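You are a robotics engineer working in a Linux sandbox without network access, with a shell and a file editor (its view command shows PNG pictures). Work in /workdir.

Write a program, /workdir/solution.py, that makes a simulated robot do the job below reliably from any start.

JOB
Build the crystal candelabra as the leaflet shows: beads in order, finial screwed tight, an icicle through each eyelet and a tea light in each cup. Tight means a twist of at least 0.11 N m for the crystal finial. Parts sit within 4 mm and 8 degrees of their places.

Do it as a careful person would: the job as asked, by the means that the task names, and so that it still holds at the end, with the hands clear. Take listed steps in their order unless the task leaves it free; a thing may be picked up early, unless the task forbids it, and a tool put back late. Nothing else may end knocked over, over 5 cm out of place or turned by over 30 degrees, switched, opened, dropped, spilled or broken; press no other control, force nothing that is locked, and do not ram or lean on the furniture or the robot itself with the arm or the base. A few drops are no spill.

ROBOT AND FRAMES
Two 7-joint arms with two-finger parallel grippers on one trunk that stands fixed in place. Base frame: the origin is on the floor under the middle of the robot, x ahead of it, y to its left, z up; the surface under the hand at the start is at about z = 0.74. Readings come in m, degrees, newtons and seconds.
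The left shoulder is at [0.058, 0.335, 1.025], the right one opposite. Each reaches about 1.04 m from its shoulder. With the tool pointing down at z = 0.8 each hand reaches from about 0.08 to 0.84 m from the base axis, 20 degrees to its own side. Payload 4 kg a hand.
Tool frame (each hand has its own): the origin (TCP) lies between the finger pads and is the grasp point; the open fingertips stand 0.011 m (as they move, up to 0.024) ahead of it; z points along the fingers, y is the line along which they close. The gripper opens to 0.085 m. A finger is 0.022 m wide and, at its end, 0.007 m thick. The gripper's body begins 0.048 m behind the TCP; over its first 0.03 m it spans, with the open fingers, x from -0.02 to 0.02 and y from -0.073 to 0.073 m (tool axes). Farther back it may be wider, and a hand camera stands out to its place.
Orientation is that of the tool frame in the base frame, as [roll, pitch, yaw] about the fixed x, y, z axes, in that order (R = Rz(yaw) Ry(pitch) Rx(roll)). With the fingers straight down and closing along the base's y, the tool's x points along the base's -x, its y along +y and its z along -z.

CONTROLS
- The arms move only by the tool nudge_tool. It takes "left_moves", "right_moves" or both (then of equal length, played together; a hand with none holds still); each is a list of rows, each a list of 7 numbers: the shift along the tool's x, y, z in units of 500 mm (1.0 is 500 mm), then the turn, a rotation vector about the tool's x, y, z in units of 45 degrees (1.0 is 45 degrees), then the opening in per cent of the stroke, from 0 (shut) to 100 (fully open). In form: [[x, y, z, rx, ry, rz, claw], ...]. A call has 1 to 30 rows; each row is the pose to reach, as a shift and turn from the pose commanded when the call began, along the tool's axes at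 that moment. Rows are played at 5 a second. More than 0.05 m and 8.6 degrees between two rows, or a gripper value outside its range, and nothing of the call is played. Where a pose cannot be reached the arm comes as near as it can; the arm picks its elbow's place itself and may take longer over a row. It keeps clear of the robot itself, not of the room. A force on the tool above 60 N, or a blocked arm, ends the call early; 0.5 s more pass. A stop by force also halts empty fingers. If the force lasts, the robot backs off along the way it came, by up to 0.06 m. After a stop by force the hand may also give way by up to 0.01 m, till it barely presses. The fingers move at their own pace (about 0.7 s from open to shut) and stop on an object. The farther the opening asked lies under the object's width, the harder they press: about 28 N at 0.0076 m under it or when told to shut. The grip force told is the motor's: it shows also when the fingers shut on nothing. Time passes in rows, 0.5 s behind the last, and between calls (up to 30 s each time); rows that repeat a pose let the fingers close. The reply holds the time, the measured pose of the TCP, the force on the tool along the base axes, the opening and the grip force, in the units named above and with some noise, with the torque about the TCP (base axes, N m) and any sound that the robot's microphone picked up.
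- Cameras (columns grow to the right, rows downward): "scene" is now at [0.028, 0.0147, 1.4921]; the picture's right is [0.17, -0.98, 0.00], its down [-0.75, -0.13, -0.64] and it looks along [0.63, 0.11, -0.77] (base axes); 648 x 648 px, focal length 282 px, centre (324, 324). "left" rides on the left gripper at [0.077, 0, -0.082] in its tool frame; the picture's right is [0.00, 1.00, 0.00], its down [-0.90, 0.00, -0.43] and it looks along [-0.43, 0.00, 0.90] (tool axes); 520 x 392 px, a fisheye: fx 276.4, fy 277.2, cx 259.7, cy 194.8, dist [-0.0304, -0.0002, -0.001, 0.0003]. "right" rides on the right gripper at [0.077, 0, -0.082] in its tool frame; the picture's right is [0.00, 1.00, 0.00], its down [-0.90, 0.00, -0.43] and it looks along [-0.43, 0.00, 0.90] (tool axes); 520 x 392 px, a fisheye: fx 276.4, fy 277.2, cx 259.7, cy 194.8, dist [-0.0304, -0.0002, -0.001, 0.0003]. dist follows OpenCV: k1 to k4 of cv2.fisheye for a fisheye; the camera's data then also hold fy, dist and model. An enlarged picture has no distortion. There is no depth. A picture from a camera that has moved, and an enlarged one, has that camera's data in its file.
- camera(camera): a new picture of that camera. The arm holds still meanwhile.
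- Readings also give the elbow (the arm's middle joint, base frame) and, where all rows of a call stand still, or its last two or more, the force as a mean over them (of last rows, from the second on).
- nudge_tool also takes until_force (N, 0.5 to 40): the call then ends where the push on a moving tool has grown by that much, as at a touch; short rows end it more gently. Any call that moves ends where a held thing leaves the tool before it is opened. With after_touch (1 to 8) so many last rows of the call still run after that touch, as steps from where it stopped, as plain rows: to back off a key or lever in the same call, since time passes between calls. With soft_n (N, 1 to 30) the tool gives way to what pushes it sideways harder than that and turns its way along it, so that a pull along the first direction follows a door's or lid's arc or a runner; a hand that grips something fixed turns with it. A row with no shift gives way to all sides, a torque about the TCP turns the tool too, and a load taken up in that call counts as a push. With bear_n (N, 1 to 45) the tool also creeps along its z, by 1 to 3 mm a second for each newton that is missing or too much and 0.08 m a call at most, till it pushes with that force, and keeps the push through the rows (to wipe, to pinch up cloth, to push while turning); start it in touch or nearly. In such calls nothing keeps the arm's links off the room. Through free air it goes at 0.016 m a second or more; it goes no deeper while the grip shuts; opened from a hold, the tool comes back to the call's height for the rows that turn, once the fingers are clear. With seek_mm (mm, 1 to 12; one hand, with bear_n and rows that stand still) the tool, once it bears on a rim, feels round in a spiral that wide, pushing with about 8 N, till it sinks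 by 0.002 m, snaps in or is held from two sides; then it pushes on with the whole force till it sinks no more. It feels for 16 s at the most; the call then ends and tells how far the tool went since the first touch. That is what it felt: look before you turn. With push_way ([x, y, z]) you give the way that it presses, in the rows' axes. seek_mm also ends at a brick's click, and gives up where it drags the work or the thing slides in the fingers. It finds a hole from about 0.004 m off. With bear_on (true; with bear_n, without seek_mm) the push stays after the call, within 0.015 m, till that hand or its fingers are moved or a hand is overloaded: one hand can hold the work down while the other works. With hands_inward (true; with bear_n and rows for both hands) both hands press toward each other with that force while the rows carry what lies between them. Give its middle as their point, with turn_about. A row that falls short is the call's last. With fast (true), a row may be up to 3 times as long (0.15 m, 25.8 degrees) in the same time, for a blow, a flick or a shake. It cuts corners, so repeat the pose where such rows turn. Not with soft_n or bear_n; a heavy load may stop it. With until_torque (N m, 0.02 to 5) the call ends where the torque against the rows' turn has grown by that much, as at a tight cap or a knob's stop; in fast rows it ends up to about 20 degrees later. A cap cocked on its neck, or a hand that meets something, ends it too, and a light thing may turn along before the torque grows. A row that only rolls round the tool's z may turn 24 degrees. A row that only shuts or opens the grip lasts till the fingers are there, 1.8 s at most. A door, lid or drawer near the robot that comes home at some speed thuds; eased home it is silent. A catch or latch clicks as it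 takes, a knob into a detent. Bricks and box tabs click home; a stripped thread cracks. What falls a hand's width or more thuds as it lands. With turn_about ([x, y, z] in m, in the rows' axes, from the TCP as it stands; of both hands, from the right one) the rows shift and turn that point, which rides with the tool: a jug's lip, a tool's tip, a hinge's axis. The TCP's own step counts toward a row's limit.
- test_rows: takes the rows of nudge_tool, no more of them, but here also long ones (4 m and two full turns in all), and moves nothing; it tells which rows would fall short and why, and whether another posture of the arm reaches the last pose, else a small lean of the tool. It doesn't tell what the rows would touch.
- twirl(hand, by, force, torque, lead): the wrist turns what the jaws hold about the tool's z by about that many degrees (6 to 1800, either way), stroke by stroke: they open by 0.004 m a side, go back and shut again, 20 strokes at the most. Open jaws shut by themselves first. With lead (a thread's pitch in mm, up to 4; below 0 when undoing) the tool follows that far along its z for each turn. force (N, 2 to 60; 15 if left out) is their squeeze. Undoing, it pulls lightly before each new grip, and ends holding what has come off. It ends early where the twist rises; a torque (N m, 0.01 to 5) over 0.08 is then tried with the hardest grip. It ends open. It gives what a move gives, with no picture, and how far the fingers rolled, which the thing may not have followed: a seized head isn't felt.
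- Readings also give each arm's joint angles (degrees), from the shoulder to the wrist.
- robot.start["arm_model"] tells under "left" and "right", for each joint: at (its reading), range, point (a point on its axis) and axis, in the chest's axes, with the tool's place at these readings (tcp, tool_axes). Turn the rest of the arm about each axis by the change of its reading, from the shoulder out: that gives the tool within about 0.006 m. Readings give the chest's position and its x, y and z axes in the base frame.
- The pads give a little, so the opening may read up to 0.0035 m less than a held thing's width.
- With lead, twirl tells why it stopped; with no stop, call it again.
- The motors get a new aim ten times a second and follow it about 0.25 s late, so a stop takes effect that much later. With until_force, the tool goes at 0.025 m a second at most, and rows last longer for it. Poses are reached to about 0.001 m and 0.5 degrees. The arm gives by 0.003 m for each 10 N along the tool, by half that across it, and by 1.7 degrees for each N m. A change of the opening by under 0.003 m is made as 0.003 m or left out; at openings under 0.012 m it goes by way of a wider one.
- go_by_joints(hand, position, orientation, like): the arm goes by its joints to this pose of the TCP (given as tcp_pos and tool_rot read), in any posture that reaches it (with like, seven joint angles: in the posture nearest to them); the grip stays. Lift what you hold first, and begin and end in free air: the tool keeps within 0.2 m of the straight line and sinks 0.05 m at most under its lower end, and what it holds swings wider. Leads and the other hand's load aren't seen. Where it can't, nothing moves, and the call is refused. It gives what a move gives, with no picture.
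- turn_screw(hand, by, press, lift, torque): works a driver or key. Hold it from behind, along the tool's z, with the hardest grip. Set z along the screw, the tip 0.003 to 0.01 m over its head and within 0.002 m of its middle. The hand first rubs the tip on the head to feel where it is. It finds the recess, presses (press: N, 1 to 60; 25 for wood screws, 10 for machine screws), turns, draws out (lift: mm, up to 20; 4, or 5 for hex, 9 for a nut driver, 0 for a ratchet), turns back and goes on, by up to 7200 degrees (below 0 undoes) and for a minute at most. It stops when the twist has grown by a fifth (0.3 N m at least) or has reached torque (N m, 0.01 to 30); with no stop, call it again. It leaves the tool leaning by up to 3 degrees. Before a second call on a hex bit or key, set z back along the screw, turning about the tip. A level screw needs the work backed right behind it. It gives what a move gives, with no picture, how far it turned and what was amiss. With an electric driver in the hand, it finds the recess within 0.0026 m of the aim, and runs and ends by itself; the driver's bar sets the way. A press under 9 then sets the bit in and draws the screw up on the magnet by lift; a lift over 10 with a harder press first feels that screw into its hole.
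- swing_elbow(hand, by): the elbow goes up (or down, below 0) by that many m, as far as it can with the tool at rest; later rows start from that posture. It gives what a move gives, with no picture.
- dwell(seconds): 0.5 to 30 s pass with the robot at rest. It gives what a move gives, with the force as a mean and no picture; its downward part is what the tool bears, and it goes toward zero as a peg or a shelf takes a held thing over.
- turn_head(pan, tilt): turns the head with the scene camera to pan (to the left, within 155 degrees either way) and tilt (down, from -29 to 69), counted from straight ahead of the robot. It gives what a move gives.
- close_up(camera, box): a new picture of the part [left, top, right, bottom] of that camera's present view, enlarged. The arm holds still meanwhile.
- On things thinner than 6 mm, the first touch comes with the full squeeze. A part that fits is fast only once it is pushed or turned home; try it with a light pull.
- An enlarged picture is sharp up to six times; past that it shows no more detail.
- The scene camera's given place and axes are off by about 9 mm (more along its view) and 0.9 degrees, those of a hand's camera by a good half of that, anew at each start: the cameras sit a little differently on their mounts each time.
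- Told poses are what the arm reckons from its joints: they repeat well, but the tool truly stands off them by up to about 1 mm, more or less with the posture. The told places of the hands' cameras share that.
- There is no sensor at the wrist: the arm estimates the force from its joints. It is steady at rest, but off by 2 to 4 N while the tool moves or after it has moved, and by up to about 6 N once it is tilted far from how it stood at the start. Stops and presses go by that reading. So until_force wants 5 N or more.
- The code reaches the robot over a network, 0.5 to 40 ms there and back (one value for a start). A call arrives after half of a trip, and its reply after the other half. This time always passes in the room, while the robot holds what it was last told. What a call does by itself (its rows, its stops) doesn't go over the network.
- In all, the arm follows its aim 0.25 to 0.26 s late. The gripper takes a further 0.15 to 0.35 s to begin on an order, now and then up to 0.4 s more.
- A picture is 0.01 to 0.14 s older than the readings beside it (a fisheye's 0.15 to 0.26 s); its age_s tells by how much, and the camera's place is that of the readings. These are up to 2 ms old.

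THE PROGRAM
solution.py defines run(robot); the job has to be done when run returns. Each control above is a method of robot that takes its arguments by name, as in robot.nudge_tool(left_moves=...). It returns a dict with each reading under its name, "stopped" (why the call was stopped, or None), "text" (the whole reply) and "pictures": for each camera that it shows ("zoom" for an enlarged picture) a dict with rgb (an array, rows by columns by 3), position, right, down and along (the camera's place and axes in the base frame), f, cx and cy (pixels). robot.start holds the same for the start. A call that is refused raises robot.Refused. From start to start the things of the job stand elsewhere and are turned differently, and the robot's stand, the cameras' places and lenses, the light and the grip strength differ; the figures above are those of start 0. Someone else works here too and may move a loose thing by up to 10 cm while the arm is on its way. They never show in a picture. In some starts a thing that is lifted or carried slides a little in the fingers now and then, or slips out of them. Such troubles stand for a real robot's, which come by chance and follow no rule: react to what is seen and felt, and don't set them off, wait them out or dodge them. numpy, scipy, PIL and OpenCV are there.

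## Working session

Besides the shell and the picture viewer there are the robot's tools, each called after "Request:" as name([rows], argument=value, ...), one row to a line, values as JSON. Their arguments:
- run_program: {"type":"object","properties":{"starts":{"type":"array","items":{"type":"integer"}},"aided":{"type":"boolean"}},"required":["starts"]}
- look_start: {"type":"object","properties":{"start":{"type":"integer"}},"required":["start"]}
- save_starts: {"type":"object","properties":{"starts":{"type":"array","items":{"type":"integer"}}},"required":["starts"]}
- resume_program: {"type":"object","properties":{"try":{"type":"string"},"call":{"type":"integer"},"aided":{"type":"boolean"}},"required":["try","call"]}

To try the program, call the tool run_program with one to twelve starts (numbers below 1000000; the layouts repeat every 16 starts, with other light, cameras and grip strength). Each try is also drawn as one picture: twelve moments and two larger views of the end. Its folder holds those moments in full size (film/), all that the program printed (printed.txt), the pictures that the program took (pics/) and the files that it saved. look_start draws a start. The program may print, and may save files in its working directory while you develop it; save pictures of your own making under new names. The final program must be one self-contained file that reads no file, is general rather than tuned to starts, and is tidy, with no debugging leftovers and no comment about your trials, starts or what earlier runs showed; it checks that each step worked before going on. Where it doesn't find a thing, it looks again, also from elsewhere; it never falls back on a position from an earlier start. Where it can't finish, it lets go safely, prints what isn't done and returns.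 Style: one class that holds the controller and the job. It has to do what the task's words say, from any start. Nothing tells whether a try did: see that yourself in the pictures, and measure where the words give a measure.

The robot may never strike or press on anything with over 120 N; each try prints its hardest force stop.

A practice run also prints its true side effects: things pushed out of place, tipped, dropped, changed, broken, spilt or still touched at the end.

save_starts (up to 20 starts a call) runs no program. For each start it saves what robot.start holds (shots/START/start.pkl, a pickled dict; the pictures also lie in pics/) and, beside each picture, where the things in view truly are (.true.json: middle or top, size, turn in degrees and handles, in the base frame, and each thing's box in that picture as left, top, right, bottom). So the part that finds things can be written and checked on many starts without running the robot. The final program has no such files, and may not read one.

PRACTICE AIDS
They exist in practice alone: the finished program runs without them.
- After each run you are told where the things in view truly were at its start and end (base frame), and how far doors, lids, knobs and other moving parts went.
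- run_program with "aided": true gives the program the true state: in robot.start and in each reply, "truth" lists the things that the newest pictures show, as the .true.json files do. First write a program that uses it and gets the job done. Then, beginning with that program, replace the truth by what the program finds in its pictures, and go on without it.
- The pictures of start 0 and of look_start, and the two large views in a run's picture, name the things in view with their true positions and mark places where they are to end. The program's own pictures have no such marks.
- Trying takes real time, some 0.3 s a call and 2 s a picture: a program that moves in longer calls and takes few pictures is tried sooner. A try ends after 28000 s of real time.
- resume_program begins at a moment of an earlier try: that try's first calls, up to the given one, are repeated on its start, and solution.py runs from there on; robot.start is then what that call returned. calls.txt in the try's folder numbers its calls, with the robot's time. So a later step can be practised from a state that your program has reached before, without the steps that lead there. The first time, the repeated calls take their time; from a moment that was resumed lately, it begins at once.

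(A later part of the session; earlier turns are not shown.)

```bash
cd /workdir && cat src/a_geometry.py src/b_shapes.py src/d_arm.py
```

```text
"""Builds the crystal candelabra of the leaflet with two arms and their cameras.

Things are found by fitting their shapes to the edges in pictures.  Each is gripped
in a way that leaves room both where it lies and where it goes, is measured again in
the hand, is lowered under a force limit and is looked at once more in its place.
Poses are 4 x 4 matrices in the base frame; shapes are written in millimetres.
"""
from collections import Counter
from contextlib import suppress
from functools import lru_cache
from itertools import chain, combinations, islice, product
from types import SimpleNamespace

import cv2
import numpy as np
from scipy.optimize import least_squares
from scipy.spatial import cKDTree
from scipy.spatial.transform import Rotation

MM = 0.001
TABLE_TOP, MAT_TOP = 0.740, 0.748
MAT = np.array([0.16, 0.38])
UP = np.array([0.0, 0.0, 1.0])


# ---------------------------------------------------------------------- geometry

def unit(v):
    v = np.asarray(v, float)
    return v / np.maximum(np.linalg.norm(v, axis=-1, keepdims=True), 1e-12)


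def turn(vector):
    return cv2.Rodrigues(np.asarray(vector, float))[0]


def turn_vector(R):
    return Rotation.from_matrix(R).as_rotvec()


def about_y(degrees):
    return turn([0, np.radians(degrees), 0])


def about_z(degrees):
    return turn([0, 0, np.radians(degrees)])


def angle(a, b):
    return np.degrees(np.arccos(np.clip(unit(a) @ unit(b), -1, 1)))


def swing(a, b):
    """The shortest rotation that takes direction a to direction b."""
    axis = np.cross(a, b)
    if np.linalg.norm(axis) < 1e-9:
        axis = np.cross(a, [0.6, 0.8, 0.0])
    return turn(unit(axis) * np.radians(angle(a, b)))


def pose(position=(0, 0, 0), R=np.eye(3)):
    T = np.eye(4)
    T[:3, :3], T[:3, 3] = R, position
    return T


def inverse(T):
    return np.linalg.inv(T)


def apply(T, points):
    return np.asarray(points) @ T[:3, :3].T + T[:3, 3]


def shifted(T, by):
    return pose(T[:3, 3] + by, T[:3, :3])


def turned(T, R, centre):
    return pose(centre + R @ (T[:3, 3] - centre), R @ T[:3, :3])


def heading(T):
    return np.degrees(np.arctan2(T[1, 0], T[0, 0]))


def squared(T, like):
    """A pose of a four-sided thing, turned by quarters about its axis to be nearest to another."""
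    return T @ pose(R=about_z(90 * round(heading(inverse(T) @ like) / 90)))


def wrap(degrees, period=360):
    return (degrees + period / 2) % period - period / 2


def either_way(limit, step):
    return sorted(np.arange(-limit, limit + step / 2, step), key=abs)


def cross_box(origins, directions, low, high):
    """Where rays enter and leave a box."""
    directions = np.where(np.abs(directions) < 1e-9, 1e-9, directions)
    a, b = (low - origins) / directions, (high - origins) / directions
    near, far = np.minimum(a, b).T, np.maximum(a, b).T
    return np.maximum(np.maximum(near[0], near[1]), near[2]), np.minimum(np.minimum(far[0], far[1]), far[2])


# ------------------------------------------------------------------------ shapes
# A piece has edge samples (point, tangent, normals of the two faces, sharpness) and
# a solid that hides what is behind it.  Edges of sharpness 0 show only as an outline,
# those of sharpness 2 also through the thing's own glass.

def lathe(profile, at=(0, 0), step=1.5):
    """A body of revolution; its profile (radius, height, sharp) runs up the outside."""
    profile = np.array(profile, float)
    rz = profile[:, :2]
    sides = np.roll(rz, -1, 0) - rz
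    normals = unit(sides[:, ::-1] * [1, -1])

    def spun(pair, phi):
        return np.c_[pair[0] * np.cos(phi), pair[0] * np.sin(phi), np.full(len(phi), pair[1])]

    edges = []
    for i, (radius, _, sharp) in enumerate(profile):
        if radius > 0.8:
            phi = np.linspace(0, 2 * np.pi, max(8, int(2 * np.pi * radius / step)), endpoint=False)
            edges.append(np.c_[spun(rz[i], phi), spun((1, 0), phi + np.pi / 2), spun(normals[i - 1], phi),
                               spun(normals[i], phi), np.full(len(phi), sharp)])
        if normals[i, 0] > 0.05 and radius < 40:
            phi, half = np.linspace(0, 2 * np.pi, 40, endpoint=False), np.pi / 40
            count = max(1, round(np.linalg.norm(sides[i]) / step))
            for share in (np.arange(count) + 0.5) / count:
                edges.append(np.c_[spun(rz[i] + share * sides[i], phi), spun(unit(sides[i]), phi),
                                   spun(normals[i], phi - half), spun(normals[i], phi + half), 0 * phi])
    edges = np.vstack(edges)
    edges[:, :3] = (edges[:, :3] + [*at, 0]) * MM
    radius, low, high = rz[:, 0].max(), rz[:, 1].min(), rz[:, 1].max()
    section = np.zeros((int((high - low) * 4) + 3, int(radius * 6) + 3), np.uint8)
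    cv2.fillPoly(section, [np.round((rz - [0, low]) * 4 + [0, 1]).astype(np.int32)], 1)
    solid = SimpleNamespace(origin=np.array([*at, low]) * MM, section=cv2.erode(section, np.ones((3, 3))) > 0,
                            low=np.array([-radius, -radius, 0]) * MM,
                            high=np.array([radius, radius, high - low]) * MM)
    return edges, solid


def block(x, y, z, sharp=1, step=1.5, hollow=False):
    """A box between the given limits, or with hollow the mouth of a square hole."""
    limits = np.array([x, y, z], float)
    edges = []
    for along in range(3):
        a, b = (along + 1) % 3, (along + 2) % 3
        count = max(2, round(np.ptp(limits[along]) / step))
        for i, j in product((0, 1), repeat=2):
            if hollow and (along == 2 or (i if a == 2 else j) == 0):
                continue
            rows = np.zeros((count, 13))
            rows[:, along] = limits[along, 0] + np.ptp(limits[along]) * (np.arange(count) + 0.5) / count
            rows[:, [a, b, 3 + along, 6 + a, 9 + b, 12]] = limits[a, i], limits[b, j], 1, 2 * i - 1, 2 * j - 1, sharp
            edges.append(rows)
    edges = np.vstack(edges)
    edges[:, :3] *= MM
    low, high = limits[:, 0] + 0.3, limits[:, 1] - 0.3
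    return edges, None if hollow else SimpleNamespace(origin=np.zeros(3), section=None, low=low * MM, high=high * MM)


def square(half, z, **options):
    return block((-half, half), (-half, half), z, **options)


def around(radius, first):
    return [radius * about_z(first + 90 * i)[:2, 0] for i in range(4)]


def mirrored(lower, height):
    return lower + [(radius, height - z, sharp) for radius, z, sharp in lower[::-1]]


SPIKE = 48 * MM
SOCKETS, EYELETS = around(77.5, 0), around(77.5, 45)
PROFILES = {
    "foot": [(6.2, 0, 1), (25, 0, 1), (25, 8, 1), (11, 26, 1), (7.2, 26, 1), (6.2, 25, 1)],
    "spacer": mirrored([(6.2, 1, 1), (7.2, 0, 1), (13, 0, 1), (14, 1, 1)], 10),
    "bead": mirrored([(6.2, 0.8, 1), (7, 0, 0), (9.5, 0, 0), (14.5, 4.5, 0), (16.5, 10.6, 0)], 28),
    "ball": mirrored([(6.2, 0, 1), (11.5, 0, 0), (18.5, 5.7, 0), (21.7, 14.4, 0)], 38),
    "finial": [(0, 12, 0), (3.2, 12, 0), (3.2, 1, 1), (4.2, 0, 1), (11, 0, 1), (11, 14, 2), (8.7, 14, 0),
               (13.5, 21, 0), (13.6, 31.5, 0), (0.9, 51.5, 1), (0, 51.5, 0)],
    "icicle": [(0, 0, 0), (0.65, 0, 0), (1.27, 10, 0), (3.3, 48, 0), (6.4, 48, 0), (7.2, 49, 0), (7.2, 59, 0),
               (4, 63, 0), (0, 63, 0)],
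    "cup": [(0, 0, 0), (3.7, 0, 0), (5, 2, 0), (5, 13, 0), (9, 13, 1), (9, 19, 2), (22.5, 22, 0), (22.5, 25, 2),
            (22.5, 35, 2), (21, 35, 0), (20, 34, 1), (20, 25, 0), (0, 25, 0)],
    "light": [(0, 0, 0), (18.2, 0, 1), (18.9, 0.8, 0), (18.9, 17.8, 1), (17.2, 18, 1), (2, 18, 0), (2, 21, 0),
              (4, 26, 0), (2.5, 33, 0), (0.4, 39, 0), (0, 39, 0)],
    "socket": [(5.3, 0, 0), (9.7, 0, 1), (9.7, 15, 1), (6.6, 15, 1), (5.3, 13.7, 1)],
    "eyelet": [(4.2, 0, 0), (8.2, 0, 1), (8.2, 8, 1), (5.3, 8, 1), (4.2, 6.9, 1)],
    "hoop": [(77.5 + 3.2 * np.sin(a), 4 - 3.2 * np.cos(a), 0) for a in np.arange(12) * np.pi / 6],
    "stud": [(0, 169, 0), (2.75, 169, 0), (2.9, 181.5, 0), (1.8, 183, 1), (0, 183, 0)],
}


BLOCKS = {"mat": ((-160, 160), (-380, 380), (-8, 0)), "leaflet": ((0, 6), (-210, 210), (0, 310)),
          "icicle rack": ((-84, 84), (-25, 25), (0, 56)), "cup rack": ((-22, 22), (-135, 135), (0, 20))}


def pieces_of(kind):
    if kind in BLOCKS:
        return [block(*BLOCKS[kind], step=4)]
    if kind == "base":
        return [square(58, (0, 12.5), step=3), square(4, (12.5, 166)),
                lathe(PROFILES["stud"], step=0.7)]
    if kind == "crown":
        return ([square(13, (0, 18)), square(5.3, (17, 18), hollow=True), square(4.3, (16, 17), hollow=True),
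                 block((-68, 68), (-4.5, 4.5), (0, 8), step=3), block((-4.5, 4.5), (-68, 68), (0, 8), step=3),
                 lathe(PROFILES["hoop"], step=3)]
                + [lathe(PROFILES["socket"], at) for at in SOCKETS]
                + [lathe(PROFILES["eyelet"], at) for at in EYELETS])
    return [lathe(PROFILES[kind])]


def box_surface(low, high, step):
    axes = [np.linspace(a, b, int((b - a) / step) + 2) for a, b in zip(low, high)]
    points = np.stack(np.meshgrid(*axes), axis=-1).reshape(-1, 3)
    return points[((points == low) | (points == high)).any(1)]


@lru_cache(None)
def shape(kind):
    pieces = pieces_of(kind)
    edges, solids = np.vstack([edges for edges, _ in pieces]), [solid for _, solid in pieces if solid]
    faces = [box_surface(solid.low, solid.high, max(5 * MM, (solid.high - solid.low).max() / 36))
             for solid in solids if solid.section is None]
    points = np.vstack([edges[:, :3], *faces])
    centre = (points.min(0) + points.max(0)) / 2
    cloud = points[np.unique(np.round(points / (3 * MM)), axis=0, return_index=True)[1]]
    return SimpleNamespace(edges=edges, solids=solids, cloud=cloud, centre=centre,
                           radius=np.linalg.norm(points - centre, axis=1).max(), height=points[:, 2].max(),
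                           width=np.hypot(points[:, 0], points[:, 1]).max())


def thing(kind, T):
    return SimpleNamespace(kind=kind, T=T)


def middle(item):
    return apply(item.T, shape(item.kind).centre)


def without(things, item):
    return [other for other in things if other is not item]


def among(item, things):
    return any(other is item for other in things)


def cloud_of(things):
    return np.vstack([np.zeros((1, 3)), *(apply(item.T, shape(item.kind).cloud) for item in things)])


def tilt_of(item):
    return angle(item.T[:3, 2], UP)


def hangs(item):
    return item.kind == "icicle" and tilt_of(item) < 30


def stood_up(item):
    """A nearly upright thing set quite upright about its middle."""
    return thing(item.kind, turned(item.T, swing(item.T[:3, 2], UP), middle(item)))


def fingertip(width):
    """How far the fingertips stand ahead of the TCP at this opening."""
    return 24.3 * MM - 57 * MM + np.sqrt((57 * MM) ** 2 - (width / 2 - 5.5 * MM) ** 2)


@lru_cache(None)
def hand_boxes(width):
    """The hand as boxes (low and high corner) in the tool frame; the first two are the pads."""
    w, tip = width / 2 / MM, fingertip(width) / MM
    finger = [((-11, w, tip - 38), (11, w + 7, tip)),
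              ((-8, w, tip - 42), (8, w + 14, tip - 6)),
              ((-16, w, tip - 56), (16, w + 32, tip - 39)),
              ((-20, min(w, 20), -94), (20, max(w + 32, 58), tip - 50)),
              ((-20, 0, -94), (20, 74, tip - 78))]
    boxes = []
    for (x0, y0, z0), (x1, y1, z1) in finger:
        boxes += [((x0, y0, z0), (x1, y1, z1)), ((x0, -y1, z0), (x1, -y0, z1))]
    boxes += [((-20, -44, -102), (20, 44, -48)), ((-38, -38, -330), (38, 38, -100)),
              ((-58, -19, -123), (-30, 19, -83)), ((63, -15, -117), (100, 15, -80)),
              ((30, -8, -130), (70, 8, -102)), ((30, -54, -172), (82, 54, -138))]
    return np.array(boxes, float) * MM


# -------------------------------------------------------------------------- arms

SIDE, OTHER = {"left": 1, "right": -1}, {"left": "right", "right": "left"}
DOWN = np.diag([-1.0, 1.0, -1.0])
CAMERA = pose((0.077, 0, -0.082), about_y(-25.5) @ about_z(90))
STROKE = 0.085
UPPER_ARM, FOREARM, WRIST = 0.4208, 0.3143, 0.3095
CORNERS = np.array(list(product((False, True), repeat=3)))
ELBOW_TO_LEFT = np.radians(8)


def tool_turn(azimuth, lean=0.0):
    """Fingers down with the camera facing this azimuth, then leaned that way."""
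    return about_z(azimuth) @ about_y(-lean) @ DOWN


def tilt_and_yaw(R):
    tilt = swing(-UP, R[:, 2])
    return turn_vector(tilt), heading(tilt.T @ R @ DOWN)


def shoulder(hand):
    return np.array([0.06, 0.333 * SIDE[hand], 1.025])


def posture(hand, tools):
    """Stretch, elbow and joint angles of an arm for tool poses, its elbow up."""
    side, z, y = SIDE[hand], tools[..., :3, 2], tools[..., :3, 1]
    line = tools[..., :3, 3] - WRIST * z - shoulder(hand)
    stretch, way = np.linalg.norm(line, axis=-1, keepdims=True), unit(line)
    length = np.clip(stretch, 0.12, UPPER_ARM + FOREARM - MM)
    along = (UPPER_ARM ** 2 - FOREARM ** 2 + length ** 2) / (2 * length)
    left = unit(np.cross(UP, way))
    out = np.cos(ELBOW_TO_LEFT) * np.cross(way, left) + np.sin(ELBOW_TO_LEFT) * left
    upper = along * way + np.sqrt(UPPER_ARM ** 2 - along ** 2) * out
    fore = unit(length * way - upper)
    hinge2, hinge4, hinge6 = unit(np.cross(UP, upper)), unit(np.cross(upper, fore)), unit(np.cross(fore, z))

    def between(a, b, axis):
        return np.degrees(np.arctan2((np.cross(a, b) * axis).sum(-1), (a * b).sum(-1)))

    joints = [side * between(hinge2, np.array([0, 1, 0]), UP), between(UP, upper, hinge2),
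              side * between(hinge2, hinge4, unit(upper)), between(upper, fore, hinge4),
              side * between(hinge4, hinge6, fore), between(fore, z, hinge6), side * between(-hinge6, y, z)]
    return SimpleNamespace(stretch=stretch[..., 0], elbow=shoulder(hand) + upper, joints=joints,
                           ahead=(upper * np.cross(left, UP)).sum(-1))


def ease(hand, tools):
    """How far the arm is from its limits, in degrees or the like; below 0 it is beyond them."""
    arm = posture(hand, tools)
    across = np.linalg.norm((tools[..., :3, 3] - WRIST * tools[..., :3, 2] - shoulder(OTHER[hand]))[..., :2], axis=-1)
    return np.min([(0.722 - arm.stretch) * 500, (arm.stretch - 0.26) * 500, (arm.ahead - 0.03) * 200,
                   150 - np.abs(arm.joints[4]), 111 - arm.joints[5], arm.joints[5] - 15,
                   165 - np.abs(arm.joints[6]), (across - 0.3) * 200], axis=0)


def glide(start, goal, step=0.04, wind=None):
    """Poses along a straight line; wind is the turn about the vertical, else the shortest."""
    (tilt0, yaw0), (tilt1, yaw1) = tilt_and_yaw(start[:3, :3]), tilt_and_yaw(goal[:3, :3])
    wind = wrap(yaw1 - yaw0) if wind is None else wind
    shift = goal[:3, 3] - start[:3, 3]
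    sweep = np.hypot(wind, np.degrees(np.linalg.norm(tilt1 - tilt0)))
    count = max(1, int(np.ceil(max(np.linalg.norm(shift) / step, sweep / 7))))
    return [pose(start[:3, 3] + s * shift, turn(tilt0 + s * (tilt1 - tilt0)) @ tool_turn(yaw0 + s * wind))
            for s in np.arange(1, count + 1) / count]


def gap_to(T, boxes, cloud, enough=0.04):
    """The least gap between boxes on the tool and a cloud, up to enough; below 0 if a point is inside."""
    local, gap = cv2.transform(cloud[None], inverse(T)[:3]), enough
    local = local[:, cv2.inRange(local, boxes[:, 0].min(0) - gap, boxes[:, 1].max(0) + gap)[0] > 0]
    for low, high in boxes if local.size else ():
        near = cv2.inRange(local, low - gap, high + gap)[0] > 0
        if near.any():
            over = np.maximum(low - local[0, near], local[0, near] - high)
            gap = min(gap, (np.linalg.norm(np.maximum(over, 0), axis=1) + np.minimum(over.max(1), 0)).min())
    return gap


def box_corners(boxes):
    return np.where(CORNERS, boxes[:, None, 1], boxes[:, None, 0]).reshape(-1, 3)


def strain(hand, tools, usable):
    """What it costs an arm to work at the usable ones of these poses; infinite where it cannot."""
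    lean, roll = np.degrees(np.arccos(np.clip(-tools[..., 2, 2], -1, 1))), np.abs(tools[..., 2, 1])
    usable, cost = usable & (lean < 53) & (roll < 0.42), (lean / 40) ** 2 + 3 * roll
    spare = np.minimum(ease(hand, tools[usable]), 158 - np.abs(posture(hand, tools[usable]).joints[6]))
    cost[usable] += np.where(spare > 1, 2 * np.exp(-np.abs(spare) / 12), np.inf)
    return np.where(usable, cost, np.inf)


def eased(hand, T):
    """A pose leaned to or from the shoulder by as little as the arm needs."""
    axis = unit(np.cross(UP, shoulder(hand) - T[:3, 3]))
    options = np.array([turned(T, turn(axis * np.radians(lean)), T[:3, 3]) for lean in either_way(12, 3)])
    return options[np.argmax(np.minimum(ease(hand, options), 3))]


def way_out(hand, T, rise=0.02):
    """From a grip: the pose straight above it, and the one drawn back along the fingers from there."""
    lifted = shifted(T, UP * rise)
    return lifted, eased(hand, lifted @ pose((0, 0, -0.06)))


# ------------------------------------------------------------------------- grips

# The width between the pads, the band of a part's height that they press on, and how low they may reach.
BANDS = {"foot": (48.5, 0, 7, 1.5), "spacer": (27.6, 1, 9, 1.5), "bead": (32.5, 10.6, 17.4, 6),
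         "ball": (42.8, 14.4, 23.6, 10), "crown": (26, 9, 18, 9.7), "finial": (26, 21, 31.5, 16),
         "icicle": (14.4, 49, 59, 49.5), "cup": (45, 22, 35, 20), "light": (37.8, 1, 18, 11.5)}
PITCHES = [0] + [sign * pitch for pitch in (12, 24, 36, 45, 60, 75, 90, 105, 120, 135) for sign in (1, -1)]
# The tilts by way of which an overturned part is set upright.
STAGES = {"foot": (48, 128), "cup": (49, 90), "light": (90,)}
GAPE, NARROW, SQUEEZE, RELEASE = 14 * MM, 8 * MM, 5.5 * MM, 9 * MM


def girth(kind):
    return BANDS[kind][0] * MM


@lru_cache(None)
def padded_hand(width):
    """The hand's boxes with a margin all round, but for the tips of the pads."""
    margin = np.full((len(hand_boxes(width)), 3), 2.5 * MM)
    margin[:2], margin[2:4] = (0, 1.5 * MM, 0), 1.5 * MM
    return hand_boxes(width) + np.stack([-margin, margin], axis=1)


@lru_cache(None)
def grips(kind):
    """Tool poses in a part's frame, with their cost, the length of its axis that they leave free,
    and how far short of its seat they have to let go of it."""
    width, bottom, top, lowest = np.array(BANDS[kind]) * MM
    tip, boxes, found = fingertip(width), hand_boxes(width), []
    band = np.linspace(bottom, top, 30)[:, None] * UP
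    lifts = (0, -3.5, 3) + (-9, -11, -13) * (kind == "icicle")
    for pitch, lift, aside in product(PITCHES, lifts, either_way(10, 2.5)):
        R = about_y(pitch) @ DOWN
        corners = np.array([[-11 * MM, 0, tip], [11 * MM, 0, tip]]) @ R.T
        T = pose([aside * MM - corners[:, 0].mean(), 0, lowest + lift * MM - corners[:, 2].min()], R)
        x, _, z = apply(inverse(T), band).T
        inside = np.clip(np.minimum(11 * MM - np.abs(x), tip - z) / (3 * MM), 0, 1)
        hold = inside.mean() * max(1.0, (top - bottom) / (8 * MM))
        if hold > 0.28 and gap_to(T, boxes[4:], shape(kind).cloud) > 3 * MM:
            enter, leave = cross_box(inverse(T)[:3, 3], R[2], boxes[4:, 0] - 9 * MM, boxes[4:, 1] + 9 * MM)
            cost = 2 * max(0.0, 1 - hold) + abs(inside @ x) / inside.sum() / (15 * MM) + abs(pitch) / 90 + abs(lift) / 20
            found.append(SimpleNamespace(T=T, pitch=pitch, lift=lift, cost=cost, short=-lift * MM * (lift < -4),
                                         free=enter[leave > enter].min(initial=1.0)))
    return found


def band_of(kind):
    return UP * np.mean(BANDS[kind][1:3]) * MM


def rough_grips(item):
    """Tool poses that have a part between the fingers, however it lies, and its width at each."""
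    points, found = cloud_of([item])[1:], []
    hearts = [apply(item.T, band_of(item.kind))] + [middle(item)] * (item.kind == "icicle")
    for heart, azimuth, lean, twist in product(hearts, range(0, 360, 12), either_way(48, 12), either_way(30, 30)):
        R = tool_turn(azimuth, lean) @ about_z(twist)
        x, y, _ = ((points - heart) @ R).T
        for aside in either_way(6 * MM, 6 * MM):
            low, high = np.percentile(y[np.abs(x - aside) < 14 * MM], [0, 100])
            width = round(high - low, 3)
            T = pose(heart + R @ [aside, (low + high) / 2, 5 * MM - fingertip(width)], R)
            lift = points[:, 2].min() + 2 * MM - apply(T, box_corners(padded_hand(width + RELEASE)[:2]))[:, 2].min()
            if lift < 6 * MM:
                found.append((shifted(T, UP * max(0.0, lift)), width))
    return map(np.array, zip(*found))


def spins(kind, T, step=15):
    """The poses in which a part is the same as at T."""
    if kind != "crown":
        T = pose(T[:3, 3], about_z(np.degrees(np.arctan2(T[1, 2], T[0, 2]))) @ about_y(angle(T[:3, 2], UP)))
    return np.array([T @ pose(R=about_z(yaw)) for yaw in range(0, 360, 90 if kind == "crown" else step)])


def upturned(item):
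    return item.T @ pose(UP * shape(item.kind).height, about_y(180))


def rise_of(item):
    """How far a part is lifted straight up: an icicle has to leave its rack."""
    return SPIKE + 8 * MM if hangs(item) else 0.02


def centred(kind, grip):
    """A part's pose in the tool frame once the pads have pushed it into their middle."""
    band = apply(grip, band_of(kind))
    grip = turned(grip, swing(grip[:3, 2], grip[:3, 2] * [1, 0, 1]), band)
    return shifted(grip, -band * [0, 1, 0])


def cheapest(options, costs, extra, limit):
    """The option whose cost and extra cost together are the least under a limit, and that sum."""
    best = None
    for i in np.argsort(costs):
        if costs[i] >= limit - 0.05:
            break
        total = costs[i] + extra(options[i])
        if total < limit:
            best, limit = options[i], total
    return best, limit


def cost_unless(possible):
    return 0.0 if possible else np.inf


class Trouble(Exception):
    """A step did not go as meant; the job looks again and tries anew until a step's troubles weigh too much."""

    def __init__(self, text, weight=2):
        super().__init__(text)
        self.weight = weight
```

```bash
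cd /workdir && cat src/c_vision.py
```

```text
# ------------------------------------------------------------------------ vision
# A view is an undistorted picture with its camera's pose and the hands that were in it.

def project(view, points):
    lens = np.array([[view.f, 0, view.centre[0]], [0, view.f, view.centre[1]], [0, 0, 1]]) @ inverse(view.T)[:3]
    points = np.asarray(points)
    if not points.size:
        return points[..., :2]
    scaled = cv2.transform(points.reshape(1, -1, 3), lens).reshape(points.shape)
    return scaled[..., :2] / np.maximum(scaled[..., 2:], 1e-6)


def sample(view, points, blur=0):
    """The colours at which points are seen; blur is a step in a pyramid of blurs."""
    if blur not in view.blurred:
        view.blurred[blur] = cv2.GaussianBlur(view.rgb, (0, 0), 0.8 * 1.5 ** blur)[::1 + blur // 2, ::1 + blur // 2].copy()
    pixels = (project(view, points) / (1 + blur // 2)).astype(np.float32)
    colours = cv2.remap(view.blurred[blur], pixels, None, cv2.INTER_LINEAR, borderMode=cv2.BORDER_REPLICATE)
    return colours.astype(np.float32)


def in_picture(view, points, margin=3):
    pixels = project(view, points)
    return ((pixels > margin) & (pixels < np.array(view.rgb.shape[1::-1]) - margin)).all(-1)


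def behind_things(points, eye, things):
    hidden = np.zeros(len(points), bool)
    length = np.linalg.norm(eye - points, axis=1)
    rays = (eye - points) / length[:, None]
    for item in things:
        form = shape(item.kind)
        if not (np.linalg.norm(np.cross(middle(item) - points, rays), axis=1) < form.radius).any():
            continue
        starts, ways = apply(inverse(item.T), points), rays @ item.T[:3, :3]
        for solid in form.solids:
            enter, leave = cross_box(starts - solid.origin, ways, solid.low, solid.high)
            enter = np.maximum(enter, 0.5 * MM)
            hit = np.flatnonzero((leave > enter) & (enter < length) & ~hidden)
            if solid.section is not None and len(hit):
                steps = np.linspace(0, 1, int((leave - enter)[hit].max() / (1.2 * MM)) + 2)
                reach = enter[hit, None] + (leave - enter)[hit, None] * steps
                p = (starts[hit, None] - solid.origin + ways[hit, None] * reach[..., None]) * (4 / MM)
                rows, columns = (p[..., 2] + 1.5).astype(int), (np.hypot(p[..., 0], p[..., 1]) + 0.5).astype(int)
                hit = hit[solid.section[rows, columns].any(1)]
            hidden[hit] = True
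    return hidden


def behind_hands(points, eye, hands, margin=1.2 * MM):
    hidden = np.zeros(len(points), bool)
    for T, width in hands:
        starts, end = apply(inverse(T), points), apply(inverse(T), eye)
        boxes = hand_boxes(width)
        enter, leave = cross_box(starts, end - starts, boxes[:, 0].min(0) - margin, boxes[:, 1].max(0) + margin)
        if not ((leave > np.maximum(enter, 0)) & (enter < 1)).any():
            continue
        for low, high in boxes:
            if np.linalg.norm(end - np.clip(end, low, high)) > 12 * MM:
                enter, leave = cross_box(starts, end - starts, low - margin, high + margin)
                hidden |= (leave > np.maximum(enter, 0)) & (enter < 1)
    return hidden


def outline(item, eye):
    """Points on the edges that a thing shows to an eye, and the direction across each."""
    edges = shape(item.kind).edges
    toward = apply(inverse(item.T), eye) - edges[:, :3]
    first, second = (edges[:, 6:9] * toward).sum(1) > 0, (edges[:, 9:12] * toward).sum(1) > 0
    edges = edges[(first != second) | (first + edges[:, 12] > 1)]
    points = apply(item.T, edges[:, :3])
    across = np.cross(edges[:, 3:6] @ item.T[:3, :3].T, unit(eye - points))
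    keep = (np.linalg.norm(across, axis=1) > 0.35) & (~behind_things(points, eye, [item]) | (edges[:, 12] > 1))
    return points[keep], unit(across[keep])


def seen_outline(item, view, others=(), near=None):
    eye = view.T[:3, 3]
    points, across = outline(item, eye)
    keep = in_picture(view, points)
    if near is not None:
        keep &= np.linalg.norm(points - near[0], axis=1) < near[1]
    points, across = points[keep], across[keep]
    keep = ~behind_hands(points, eye, view.hands) & ~behind_things(points, eye, [*others, *view.held])
    return points[keep], across[keep]


def find_edges(view, points, across, slack):
    """How far across each point the picture's edge lies, and how clear it is (0 to 1)."""
    rays = points - view.T[:3, 3]
    pixel = np.linalg.norm(rays, axis=1).mean() / view.f
    step = max(slack / 4, 0.7 * pixel)
    count = int(np.ceil(2.2 * slack / step)) + 2
    offsets = np.arange(-count, count + 1) * step
    blur = int(np.clip(np.log(0.7 * step / pixel / 0.8) / np.log(1.5), 0, 6))
    along = np.cross(across, unit(rays)) * max(0.5 * MM, 1.5 * step)
    line = points[:, None] + across[:, None] * offsets[:, None]
    strips = np.stack([np.sqrt(sample(view, line + k * along[:, None], blur) + 8) for k in (-1, 0, 1)])
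    mean = strips.mean(0)
    slope = np.linalg.norm(mean[:, 2:] - mean[:, :-2], axis=2)
    strength = np.maximum(slope - 0.25 * np.linalg.norm(strips[2] - strips[0], axis=2)[:, 1:-1], 0)
    left, centre, right = slope[:, :-2], slope[:, 1:-1], slope[:, 2:]
    clear = strength[:, 1:-1] ** 2 / (strength[:, 1:-1] ** 2 + 0.45 ** 2) * ((centre >= left) & (centre > right))
    place = offsets[2:-2] + step * np.clip((right - left) / (2 * (2 * centre - left - right) + 1e-6), -0.5, 0.5)
    best = np.argmax(clear * np.exp(-0.5 * (place / slack) ** 2), axis=1)
    rows = np.arange(len(points))
    return place[rows, best], clear[rows, best]


def leeway(shift, degrees, R=np.eye(3)):
    """The stiffness of a guess that may be off by so much along and about the axes R."""
    axes = np.kron(np.eye(2), R)
    return axes @ np.diag(np.r_[np.ones(3) / shift, np.ones(3) / np.radians(degrees)] ** 2) @ axes.T


FREE, UPRIGHT = leeway(10 * MM, 20), leeway([10 * MM, 10 * MM, MM], [0.001, 0.001, 20])


def fit(item, views, others=(), slack=2 * MM, finest=0.4 * MM, stiffness=FREE, near=None):
    """Moves a thing onto the edges in the views; its score is the share of them that is found."""
    result = thing(item.kind, item.T.copy())
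    moved = np.zeros(6)
    rounds = max(1, int(np.ceil(np.log(slack / finest) / np.log(1.35))))
    for width in [slack, *np.geomspace(slack, finest, rounds + 1), finest]:
        centre, rows, misses, weights = middle(result), [], [], []
        for view in views:
            points, across = seen_outline(result, view, others, near)
            if len(points) > 5:
                miss, clear = find_edges(view, points, across, width)
                rows.append(np.c_[across, np.cross(points - centre, across)])
                misses.append(miss)
                weights.append(clear)
        if not rows:
            result.score, result.count = 0.0, 0
            return result
        rows, misses, weights = np.vstack(rows), np.concatenate(misses), np.concatenate(weights)
        change = np.zeros(6)
        for _ in range(4):
            agree = weights * np.exp(-0.5 * ((misses - rows @ change) / width) ** 2)
            weighted = rows.T * agree / (2 * width) ** 2
            change = np.linalg.solve(weighted @ rows + stiffness, weighted @ misses - stiffness @ moved)
        moved += change
        result.T = shifted(turned(result.T, turn(change[3:]), centre), change[:3])
    result.score, result.count = agree.mean(), len(agree)
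    return result


def fisheye_rays(picture, pixels):
    flat = (pixels + 0.5 - [picture["cx"], picture["cy"]]) / [picture["f"], picture["fy"]]
    bent = theta = np.linalg.norm(flat, axis=1)
    for _ in range(6):
        theta = bent / np.polyval([*picture["dist"][::-1], 1], theta ** 2)
    return np.c_[unit(flat) * np.sin(theta)[:, None], np.cos(theta)]


def fisheye_pixels(picture, local):
    theta = np.arctan2(np.linalg.norm(local[..., :2], axis=-1), local[..., 2])
    bent = theta * np.polyval([*picture["dist"][::-1], 1], theta ** 2)
    return unit(local[..., :2]) * bent[..., None] * [picture["f"], picture["fy"]] + [picture["cx"], picture["cy"]]


def told_pose(picture):
    axes = np.c_[picture["right"], picture["down"], picture["along"]]
    return pose(picture["position"], Rotation.from_matrix(axes).as_matrix())


def mounting_error(pictures):
    """The pose of a hand camera in its told frame that makes rays to the same spots meet, and those spots."""
    sift, matcher = cv2.SIFT_create(1500, contrastThreshold=0.02), cv2.BFMatcher()
    told = np.array([told_pose(picture) for picture in pictures])
    rays, marks, pairs = [], [], []
    for picture in pictures:
        grey = cv2.resize(cv2.cvtColor(picture["rgb"], cv2.COLOR_RGB2GRAY), None, fx=2, fy=2,
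                          interpolation=cv2.INTER_CUBIC)
        spots, described = sift.detectAndCompute(grey, None)
        small = [i for i, spot in enumerate(spots) if spot.size < 24]
        rays.append(fisheye_rays(picture, np.array([spots[i].pt for i in small]) / 2 - 0.375))
        marks.append(described[small])
    for i, j in combinations(range(len(pictures)), 2):
        if np.linalg.norm(told[i, :3, 3] - told[j, :3, 3]) > 0.03:
            pairs += [(i, j, *rays[i][a.queryIdx], *rays[j][a.trainIdx])
                      for a, b in matcher.knnMatch(marks[i], marks[j], k=2) if a.distance < 0.75 * b.distance]

    def meeting(error, pairs):
        cameras = told @ pose(error[:3], turn(error[3:]))
        one, two = cameras[pairs[:, 0].astype(int)], cameras[pairs[:, 1].astype(int)]
        a = np.einsum("nij,nj->ni", one[:, :3, :3], pairs[:, 2:5])
        b = np.einsum("nij,nj->ni", two[:, :3, :3], pairs[:, 5:8])
        between, normal = two[:, :3, 3] - one[:, :3, 3], np.cross(a, b)
        ta, tb = np.cross(between, a), np.cross(between, b)
        miss = (between * normal).sum(1) / np.sqrt((ta ** 2).sum(1) + (tb ** 2).sum(1))
        depth = np.minimum((ta * normal).sum(1), (tb * normal).sum(1)) / ((normal ** 2).sum(1) + 1e-12)
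        reach = (tb * normal).sum(1) / ((normal ** 2).sum(1) + 1e-12)
        return miss, depth, one[:, :3, 3] + reach[:, None] * a, np.linalg.norm(normal, axis=1)

    pairs, error = np.array(pairs), np.zeros(6)
    miss, depth, _, _ = meeting(error, pairs)
    pairs = pairs[(np.abs(miss) < 0.06) & (depth > 0.18) & (depth < 2)]
    for spread in (0.01, 0.003, 0.001):
        error = least_squares(lambda e: meeting(e, pairs)[0] / spread, error, loss="cauchy", x_scale=0.01).x
    miss, _, spots, parallax = meeting(error, pairs)
    return pose(error[:3], turn(error[3:])), spots[(np.abs(miss) < 0.002) & (parallax > 0.15)]


def top_view(view, frame, xs, ys, blur=0):
    """The picture laid onto the x-y plane of a frame, and where it holds anything."""
    grid = (frame[:3, 3] + xs[:, None] * frame[:3, 0] + ys[:, None, None] * frame[:3, 1]).astype(np.float32)
    coarse = grid[2::5, 2::5]
    free = ~behind_hands(coarse.reshape(-1, 3), view.T[:3, 3], view.hands, 3 * MM).reshape(coarse.shape[:2])
    free = cv2.resize((free & in_picture(view, coarse, 6)).astype(np.uint8), grid.shape[1::-1])
    return sample(view, grid, blur), free > 0


def warmth(rgb):
    """Near 0 for grey and white, about 0.25 for wood, below 0 for teal."""
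    return (rgb[..., 0] - rgb[..., 2]) / (rgb[..., 0] + rgb[..., 2] + 10)



def mat_in(view):
    """The pose of the dark rectangle that has wood all round it, or None."""
    step, best = 4 * MM, (0.0, None)
    xs, ys = np.arange(0.1, 1.1, step), np.arange(-0.9, 0.9, step)
    inner = np.round(2 * MAT[::-1] / step).astype(int)
    template = np.pad(np.pad(np.zeros(inner - 14), 7, constant_values=-1), 7, constant_values=1).astype(np.float32)
    template[template < 0] *= (template > 0).sum() / (template < 0).sum()
    for yaw in np.arange(-30, 30.1, 1.0):
        frame = pose(UP * MAT_TOP, about_z(yaw))
        rgb = sample(view, apply(frame, np.stack([*np.meshgrid(xs, ys), np.zeros((len(ys), len(xs)))], axis=-1)))
        contrast = cv2.matchTemplate(warmth(rgb), template, cv2.TM_CCORR) / (template > 0).sum()
        _, score, _, corner = cv2.minMaxLoc(contrast)
        if score > best[0]:
            centre = np.array([xs[0], ys[0]]) + step * (corner + (np.array(template.shape[::-1]) - 1) / 2)
            best = (score, frame @ pose([*centre, 0]))
    return best[1] if best[0] > 0.07 else None
```

```bash
cd /workdir && cat src/c_wsearch.py
```

```text
# ------------------------------------------------------------------------ search

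CELL, LAYER = 2 * MM, 4 * MM
XS, YS = np.arange(-0.26, 0.32, CELL), np.arange(-0.58, 0.62, CELL)
# The layers of the table and the mat, and those of the tops of the base and the racks.
FLOORS, TOPS = (0, 2), (5, 7, 16)
# The tilts at which each kind comes to rest: the usual ones, and those after a fall.
RESTS = {"icicle rack": (0,), "cup rack": (0,), "crown": (0,), "light": (0, 20), "bead": (0,), "cup": (0, 30, 50, 67),
         "foot": (0, 20), "spacer": (0, 25), "finial": (90,), "ball": (), "icicle": ()}
FALLEN = {"light": (70, 90, 110, 135), "bead": (45, 90), "cup": (90, 160, 180), "foot": (128, 180), "spacer": (90,),
          "finial": (0, 70, 110), "ball": (0, 45, 90), "icicle": (86,)}
RACKS = {"icicle rack": 1, "cup rack": 1}
EITHER_END = ("bead", "ball", "spacer")
ROUND = {"bead": 14 * MM, "ball": 19 * MM, "cup": 30 * MM}
YAWS = {"crown": np.arange(0, 90, 6), "base": np.arange(0, 90, 3), "icicle rack": (-3, 0, 3), "cup rack": (-2, 0, 2)}
TEAL = 0.12
TINTS = {"bead": (TEAL, 1), "icicle": (TEAL, 1), "light": (-1, TEAL), "icicle rack": (-1, TEAL), "cup rack": (-1, TEAL)}


def edge_layers(views, frame):
    """For level planes from the table up: the edge directions that the views agree on."""
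    heights = TABLE_TOP + LAYER * np.arange(21)
    sums = np.zeros((len(heights), len(YS), len(XS), 3), np.float32)
    plane = pose([*frame[:2, 3], MAT_TOP + 15 * MM], frame[:3, :3])
    for view in views:
        eye = apply(inverse(plane), view.T[:3, 3])
        corners = (np.array(list(product((0, view.rgb.shape[1]), (0, view.rgb.shape[0])))) - view.centre) / view.f
        rays = np.c_[corners, np.ones(4)] @ (plane[:3, :3].T @ view.T[:3, :3]).T
        spots = eye[:2] + rays[:, :2] * eye[2] / np.maximum(-rays[:, 2:], 0.3)
        low = np.max([spots.min(0), eye[:2] - 1.3 * eye[2], [XS[0] - 0.03, YS[0] - 0.03]], axis=0)
        high = np.min([spots.max(0), eye[:2] + 1.3 * eye[2], [XS[-1] + 0.03, YS[-1] + 0.03]], axis=0)
        if (high - low).min() < 0.02:
            continue
        us, vs = np.arange(low[0], high[0], MM), np.arange(low[1], high[1], MM)
        rgb, valid = top_view(view, plane, us, vs, blur=1)
        dx, dy = (cv2.Sobel(np.sqrt(rgb + 8), -1, *order) / 8 for order in ((1, 0), (0, 1)))
        tensor = [cv2.transform(part, np.ones((1, 3))) for part in (dx * dx - dy * dy, 2 * dx * dy, dx * dx + dy * dy)]
        tensor = cv2.GaussianBlur(cv2.merge(tensor), (0, 0), 1)
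        steep = eye[2] ** 2 / (eye[2] ** 2 + (us - eye[0]) ** 2 + (vs[:, None] - eye[1]) ** 2)
        field = np.dstack([tensor[..., :2] / (tensor[..., 2:] + 0.2 ** 2), np.ones(valid.shape)])
        field = (field * (valid * steep ** 3)[..., None]).astype(np.float32)
        for total, height in zip(sums, heights):
            scale = 1 - (height - plane[2, 3]) / eye[2]
            corner = (eye[:2] + scale * (low - eye[:2]) - [XS[0], YS[0]]) / CELL
            start = np.clip(corner, 0, total.shape[1::-1]).astype(int)
            part = total[start[1]:start[1] + len(vs), start[0]:start[0] + len(us)]
            if part.size:
                part += cv2.warpAffine(field, np.c_[np.eye(2) * scale * MM / CELL, corner - start], part.shape[1::-1])
        view.blurred.clear()
    return np.moveaxis(sums[..., :2] / (sums[..., 2:] + 0.05), -1, 1).copy()


@lru_cache(None)
def template(kind, tilt, yaw):
    """A pose at rest on the origin, and for its edges from above: cell, layer and direction."""
    form, R = shape(kind), about_z(yaw) @ about_y(tilt)
    T = pose(-np.r_[(R @ form.centre)[:2], (form.edges[:, :3] @ R[2]).min()], R)
    points, across = outline(thing(kind, T), UP * 0.4)
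    low = np.flatnonzero(points[:, 2] < 14.4 * LAYER)
    chosen = np.random.default_rng(0).permutation(low)[:60]
    twice = 2 * np.arctan2(across[chosen, 1], across[chosen, 0])
    return T, np.round(points[chosen] / [CELL, CELL, LAYER]).astype(int), np.c_[np.cos(twice), np.sin(twice)]


def guesses(layers, frame, kind, tilt, floors=FLOORS):
    """Likely poses of a kind at one tilt in edge layers, the likeliest first."""
    best, winner, options = np.zeros(layers.shape[2:], np.float32), np.zeros(layers.shape[2:], int), []
    for floor in FLOORS[1:] if kind in BLOCKS else floors:
        step = 360 if tilt in (0, 180) else 45 if tilt < 30 or kind in ("bead", "ball") else 15
        for yaw in YAWS.get(kind, range(0, 360, step)):
            T, cells, ways = template(kind, tilt, yaw)
            score = np.zeros_like(best)
            for (i, j, k), way in zip(cells, ways):
                if abs(i) < len(XS) and abs(j) < len(YS) and k + floor < len(layers):
                    target = score[max(0, -j):len(YS) - max(0, j), max(0, -i):len(XS) - max(0, i)]
                    for layer, weight in zip(layers[k + floor], way / len(ways)):
                        cv2.scaleAdd(layer[max(0, j):len(YS) + min(0, j), max(0, i):len(XS) + min(0, i)],
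                                     weight, target, target)
            winner[score > best] = len(options)
            np.maximum(best, score, out=best)
            options.append(shifted(T, UP * (TABLE_TOP + floor * LAYER - frame[2, 3])))
    rows, columns = np.nonzero((best == cv2.dilate(best, np.ones((13, 13)))) & (best > 0.15))
    order = np.argsort(-best[rows, columns])[:80]
    return [thing(kind, frame @ shifted(options[winner[j, i]], [XS[i], YS[j], 0]))
            for j, i in zip(rows[order], columns[order])]


def best_views(views, item, count):
    """The pictures of a thing from up to count places, steep ones first and well apart."""
    centre, radius, places = middle(item), shape(item.kind).radius, {}
    probes = centre + 0.6 * radius * np.array([[0, 0, 0], [1, 0, 0], [-1, 0, 0], [0, 1, 0], [0, -1, 0]])
    for view in views:
        seen = in_picture(view, probes)
        if seen.any():
            seen &= ~behind_hands(probes, view.T[:3, 3], view.hands)
            place = places.setdefault(tuple(np.round(view.T[:3, 3], 2)), SimpleNamespace(views=[], seen=False))
            place.views.append(view)
            place.seen |= seen
    ways = {eye: unit(eye - centre) for eye, place in places.items() if place.seen.sum() >= 3}
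    chosen = []
    while ways and len(chosen) < count:
        eye = max(ways, key=lambda eye: min([30, *(angle(ways[eye], way) for _, way in chosen)]) - 0.5 * angle(ways[eye], UP))
        chosen.append((eye, ways.pop(eye)))
    return [view for eye, _ in chosen for view in places[eye].views]


def tealness(item, views):
    """How teal a thing's outside looks: near 0 for grey, about 0.4 for the teal crystal."""
    cloud = shape(item.kind).cloud
    points = apply(item.T, cloud[cloud[:, 2] > 0.75 * shape(item.kind).height] if item.kind == "icicle" else cloud)
    points = (points + points.mean(0)) / 2
    colours = [sample(view, points[None], 1)[0][in_picture(view, points)] for view in views]
    colours = np.vstack([np.zeros((1, 3)), *colours])
    return float(np.median(-warmth(colours)))


def around_of(item, things, gap=0.06):
    """The other things that stand near enough to hide some of a thing."""
    return [other for other in things if other is not item and other.kind != "mat"
            and np.linalg.norm((middle(other) - middle(item))[:2]) < shape(other.kind).radius + shape(item.kind).radius + gap]


def find_axis(item, views, others, step):
    """Refits a thing with a round outline, starting from the directions of its axis that fit best."""
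    pivot, tried = UP * ROUND[item.kind], []
    for tilt in range(0, 91, step):
        for yaw in np.linspace(0, 360, max(1, round(360 / step * np.sin(np.radians(tilt)))), endpoint=False):
            R = about_z(yaw) @ about_y(tilt)
            tried.append(thing(item.kind, pose(apply(item.T, pivot) - R @ pivot, R)))
    tried.sort(key=lambda guess: -merit(guess, views, others, MM))
    fits = [fit(guess, views, others, MM, 0.5 * MM) for guess in tried[:6] + [item]]
    return max(fits, key=lambda found: merit(found, views, others, 0.5 * MM))


def find_lean(item, views, others):
    """Refits a thing, starting from leans to all sides."""
    leans = [np.eye(3)] + [turn(about_z(yaw)[:, 0] * np.radians(16)) for yaw in range(0, 360, 60)]
    fits = [fit(thing(item.kind, turned(item.T, R, middle(item))), views, others, 3 * MM) for R in leans]
    return max(fits, key=lambda found: merit(found, views, others, 0.5 * MM))


def find_tip(item, view, axis):
    """An icicle seen from the side, swung about an axis through its head until its tip lies where the teal ends."""
    head = apply(item.T, band_of("icicle"))
    if not 60 < angle(item.T[:3, 2], view.T[:3, 3] - head) < 100:
        return item
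    swings = np.array(either_way(25, 1))
    poses = [turned(item.T, turn(axis * np.radians(degrees)), head) for degrees in swings]
    probes = np.array([apply(T, UP * z) + np.outer(either_way(2 * MM, 0.5 * MM), axis) for T in poses for z in (MM, -MM)])
    teal = np.clip(-warmth(sample(view, probes)).min(1), 0, 0.25)
    contrast = teal[::2] - teal[1::2] - 0.003 * np.abs(swings)
    best = np.argmax(contrast)
    return thing(item.kind, poses[best]) if contrast[best] > 0.08 and abs(swings[best]) > 2 else item


def merit(item, views, others, slack):
    """How many more of a thing's edge points meet an edge than would by chance."""
    total = 0.0
    for view in views:
        points, across = seen_outline(item, view, others)
        if len(points):
            miss, clear = find_edges(view, points, across, slack)
            total += (clear * np.exp(-0.5 * (miss / slack) ** 2) - 0.35).sum()
    return total


def in_place(due, views, others, doubt=1):
    """A thing as it is seen, if that is upright and where it is due; else None.  Far views leave more doubt."""
    seen = fit(due, views, others, 3 * MM, stiffness=leeway(3 * MM, 5))
    off = (middle(seen) - middle(due)) / [3.5 * MM, 3.5 * MM, 6 * MM]
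    there = seen.score > 0.52 - 0.07 * doubt and (due.kind != "icicle" or tealness(seen, views) > TEAL)
    return seen if there and max(np.linalg.norm(off), tilt_of(seen) / 7) < doubt else None


def floor_under(points, mat, rim=2 * MM):
    """The height of the mat or the table under points."""
    return np.where((np.abs(apply(inverse(mat), points)[..., :2]) < MAT + rim).all(-1), MAT_TOP, TABLE_TOP)


def hovering(item, mat):
    """How far a thing is over the mat or the table; the mat's edge is given the benefit of the doubt."""
    points = cloud_of([item])[1:]
    return np.clip(0, *((points[:, 2] - floor_under(points, mat, rim)).min() for rim in (3 * MM, -3 * MM)))


def settled(item, mat, within=4.5 * MM):
    """A thing that was seen to be nearly on the mat, the table or its rack, set right on it."""
    gap = hovering(item, mat) - 8 * MM * hangs(item)
    return thing(item.kind, shifted(item.T, -UP * gap * (abs(gap) < within)))


def overlaps(item, things, margin):
    """Whether a thing's middle lies in another, seen from above."""
    for other in things:
        offset = apply(inverse(other.T), middle(item))
        if other.kind == "leaflet":
            if offset[0] > -8 * MM and abs(offset[1]) < BLOCKS["leaflet"][1][1] * MM:
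                return True
        elif other.kind in BLOCKS or other.kind == "base":
            cloud = shape(other.kind).cloud
            if ((offset > cloud.min(0) - margin) & (offset < cloud.max(0) + margin))[:2].all():
                return True
        elif (np.linalg.norm((middle(other) - middle(item))[:2]) < 0.75 * shape(other.kind).width + margin
              and abs(middle(other)[2] - middle(item)[2]) < 0.05):
            return True
    return False


def search(views, layers, mat, wanted, known, earlier, refuted=()):
    """Finds up to the wanted number of each kind: where they were, as they mostly rest, in any way, on other things.
    A find counts less each time that it came to nothing before."""
    def fresh(kind, count, fallen=True, floors=FLOORS):
        stands = [item for item in known if floors == TOPS and item.kind in ("base", *RACKS)]
        taken = found + [item for item in known if not among(item, stands)]
        for tilt in RESTS[kind] + FALLEN.get(kind, ()) * fallen:
            yield from islice((guess for guess in guesses(layers, mat, kind, tilt, floors)
                               if not overlaps(guess, taken, 2 * MM) and (not stands or overlaps(guess, stands, 0))), count)

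    parts, found = [item for item in known if item.kind in FALLEN], []
    rounds = [(0.55, lambda kind, _: [item for item in earlier if item.kind == kind]),
              (0.60, lambda kind, count: fresh(kind, count + 3, False)),
              (0.56, lambda kind, count: fresh(kind, count + 6)),
              (0.47, lambda kind, count: chain(fresh(kind, count + 3, floors=TOPS), fresh(kind, count + 30)))]
    for (least, candidates), kind in product(rounds, RESTS):
        missing, fits = wanted.get(kind, 0) - sum(item.kind == kind for item in found), []
        for guess in candidates(kind, missing) if missing else ():
            item = examined(guess, views, mat, known + found)
            item.score -= 0.1 * sum(other.kind == kind and overlaps(item, [other], 0) for other in refuted)
            if item.score > least and not overlaps(item, parts + found, 0):
                rivals = [other for other in fits if overlaps(item, [other], 0)]
                if all(item.score > other.score for other in rivals):
                    fits = [other for other in fits if not among(other, rivals)] + [item]
            if sum(item.score > 0.76 for item in fits) >= missing:
                break
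        found += sorted(fits, key=lambda item: -item.score)[:missing]
    return [settled(stood_up(item) if tilt_of(item) < 7 and item.kind != "crown" else item, mat, 10 * MM)
            for item in found]


def examined(guess, views, mat, things):
    """A guess fitted to its best pictures, scoring more if it rests as usual and nothing if it cannot be that thing."""
    seen, others = best_views(views, guess, 4), around_of(guess, things, 0.02)
    low, high = TINTS.get(guess.kind, (-0.13, TEAL))
    if not low < tealness(guess, seen) < high:
        seen = []
    item = fit(guess, seen, others, 2.5 * MM, 0.7 * MM)
    if item.kind in ROUND and 0.42 < item.score < 0.66:
        item = fit(find_axis(item, best_views(views, item, 3), others, 18), seen, others, MM, 0.7 * MM)
    item.score *= item.score * item.count > 60
    item.score += 0.1 * any(abs(tilt_of(item) - tilt) < 12 for tilt in RESTS[item.kind])
    item.score -= 0.15 * (abs(hovering(item, mat)) > 10 * MM)
    return item


def holes_of(rack):
    """Icicles as they would hang in each hole of their rack."""
    return [thing("icicle", rack.T @ pose(np.array([x, 0, 8]) * MM)) for x in (-63, -21, 21, 63)]


def icicles_in(rack, views):
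    """The icicles that hang in their rack."""
    found = []
    for guess in holes_of(rack):
        seen = best_views(views, guess, 4)
        if tealness(guess, seen) > TEAL:
            found.append(fit(guess, seen, [rack], stiffness=leeway([3 * MM, 3 * MM, 1e-5], 0.001)))
    return found


def leaflet_in(points, mat, views):
    """The leaning leaflet behind the mat, from points in space, in a list that is empty if there is none."""
    lean = np.radians(30)
    x, y, z = apply(inverse(mat), points).T
    keep = (x > MAT[0]) & (x < 0.45) & (np.abs(y + 0.05) < 0.42) & (z > 0.012) & (z < 0.27)
    foot, y = (x - (z + MAT_TOP - TABLE_TOP) * np.tan(lean))[keep], y[keep]
    if len(y) < 60:
        return []
    line = [np.median(foot), 0]
    for spread in (0.01, 0.002):
        line = least_squares(lambda q: (foot - q[0] - q[1] * y) / spread, line, loss="cauchy").x
    y = y[np.abs(foot - line[0] - line[1] * y) < 3 * MM]
    centre = np.percentile(y, [0.5, 99.5]).mean()
    R = about_z(-np.degrees(np.arctan(line[1]))) @ turn([0, lean, 0])
    T = mat @ pose([line[0] + line[1] * centre, centre, TABLE_TOP - MAT_TOP], R)
    return [fit(thing("leaflet", T), views, (), 8 * MM, 2 * MM, leeway([0.002, 0.03, 0.002], [0.1, 0.1, 0.5], T[:3, :3]))]
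```

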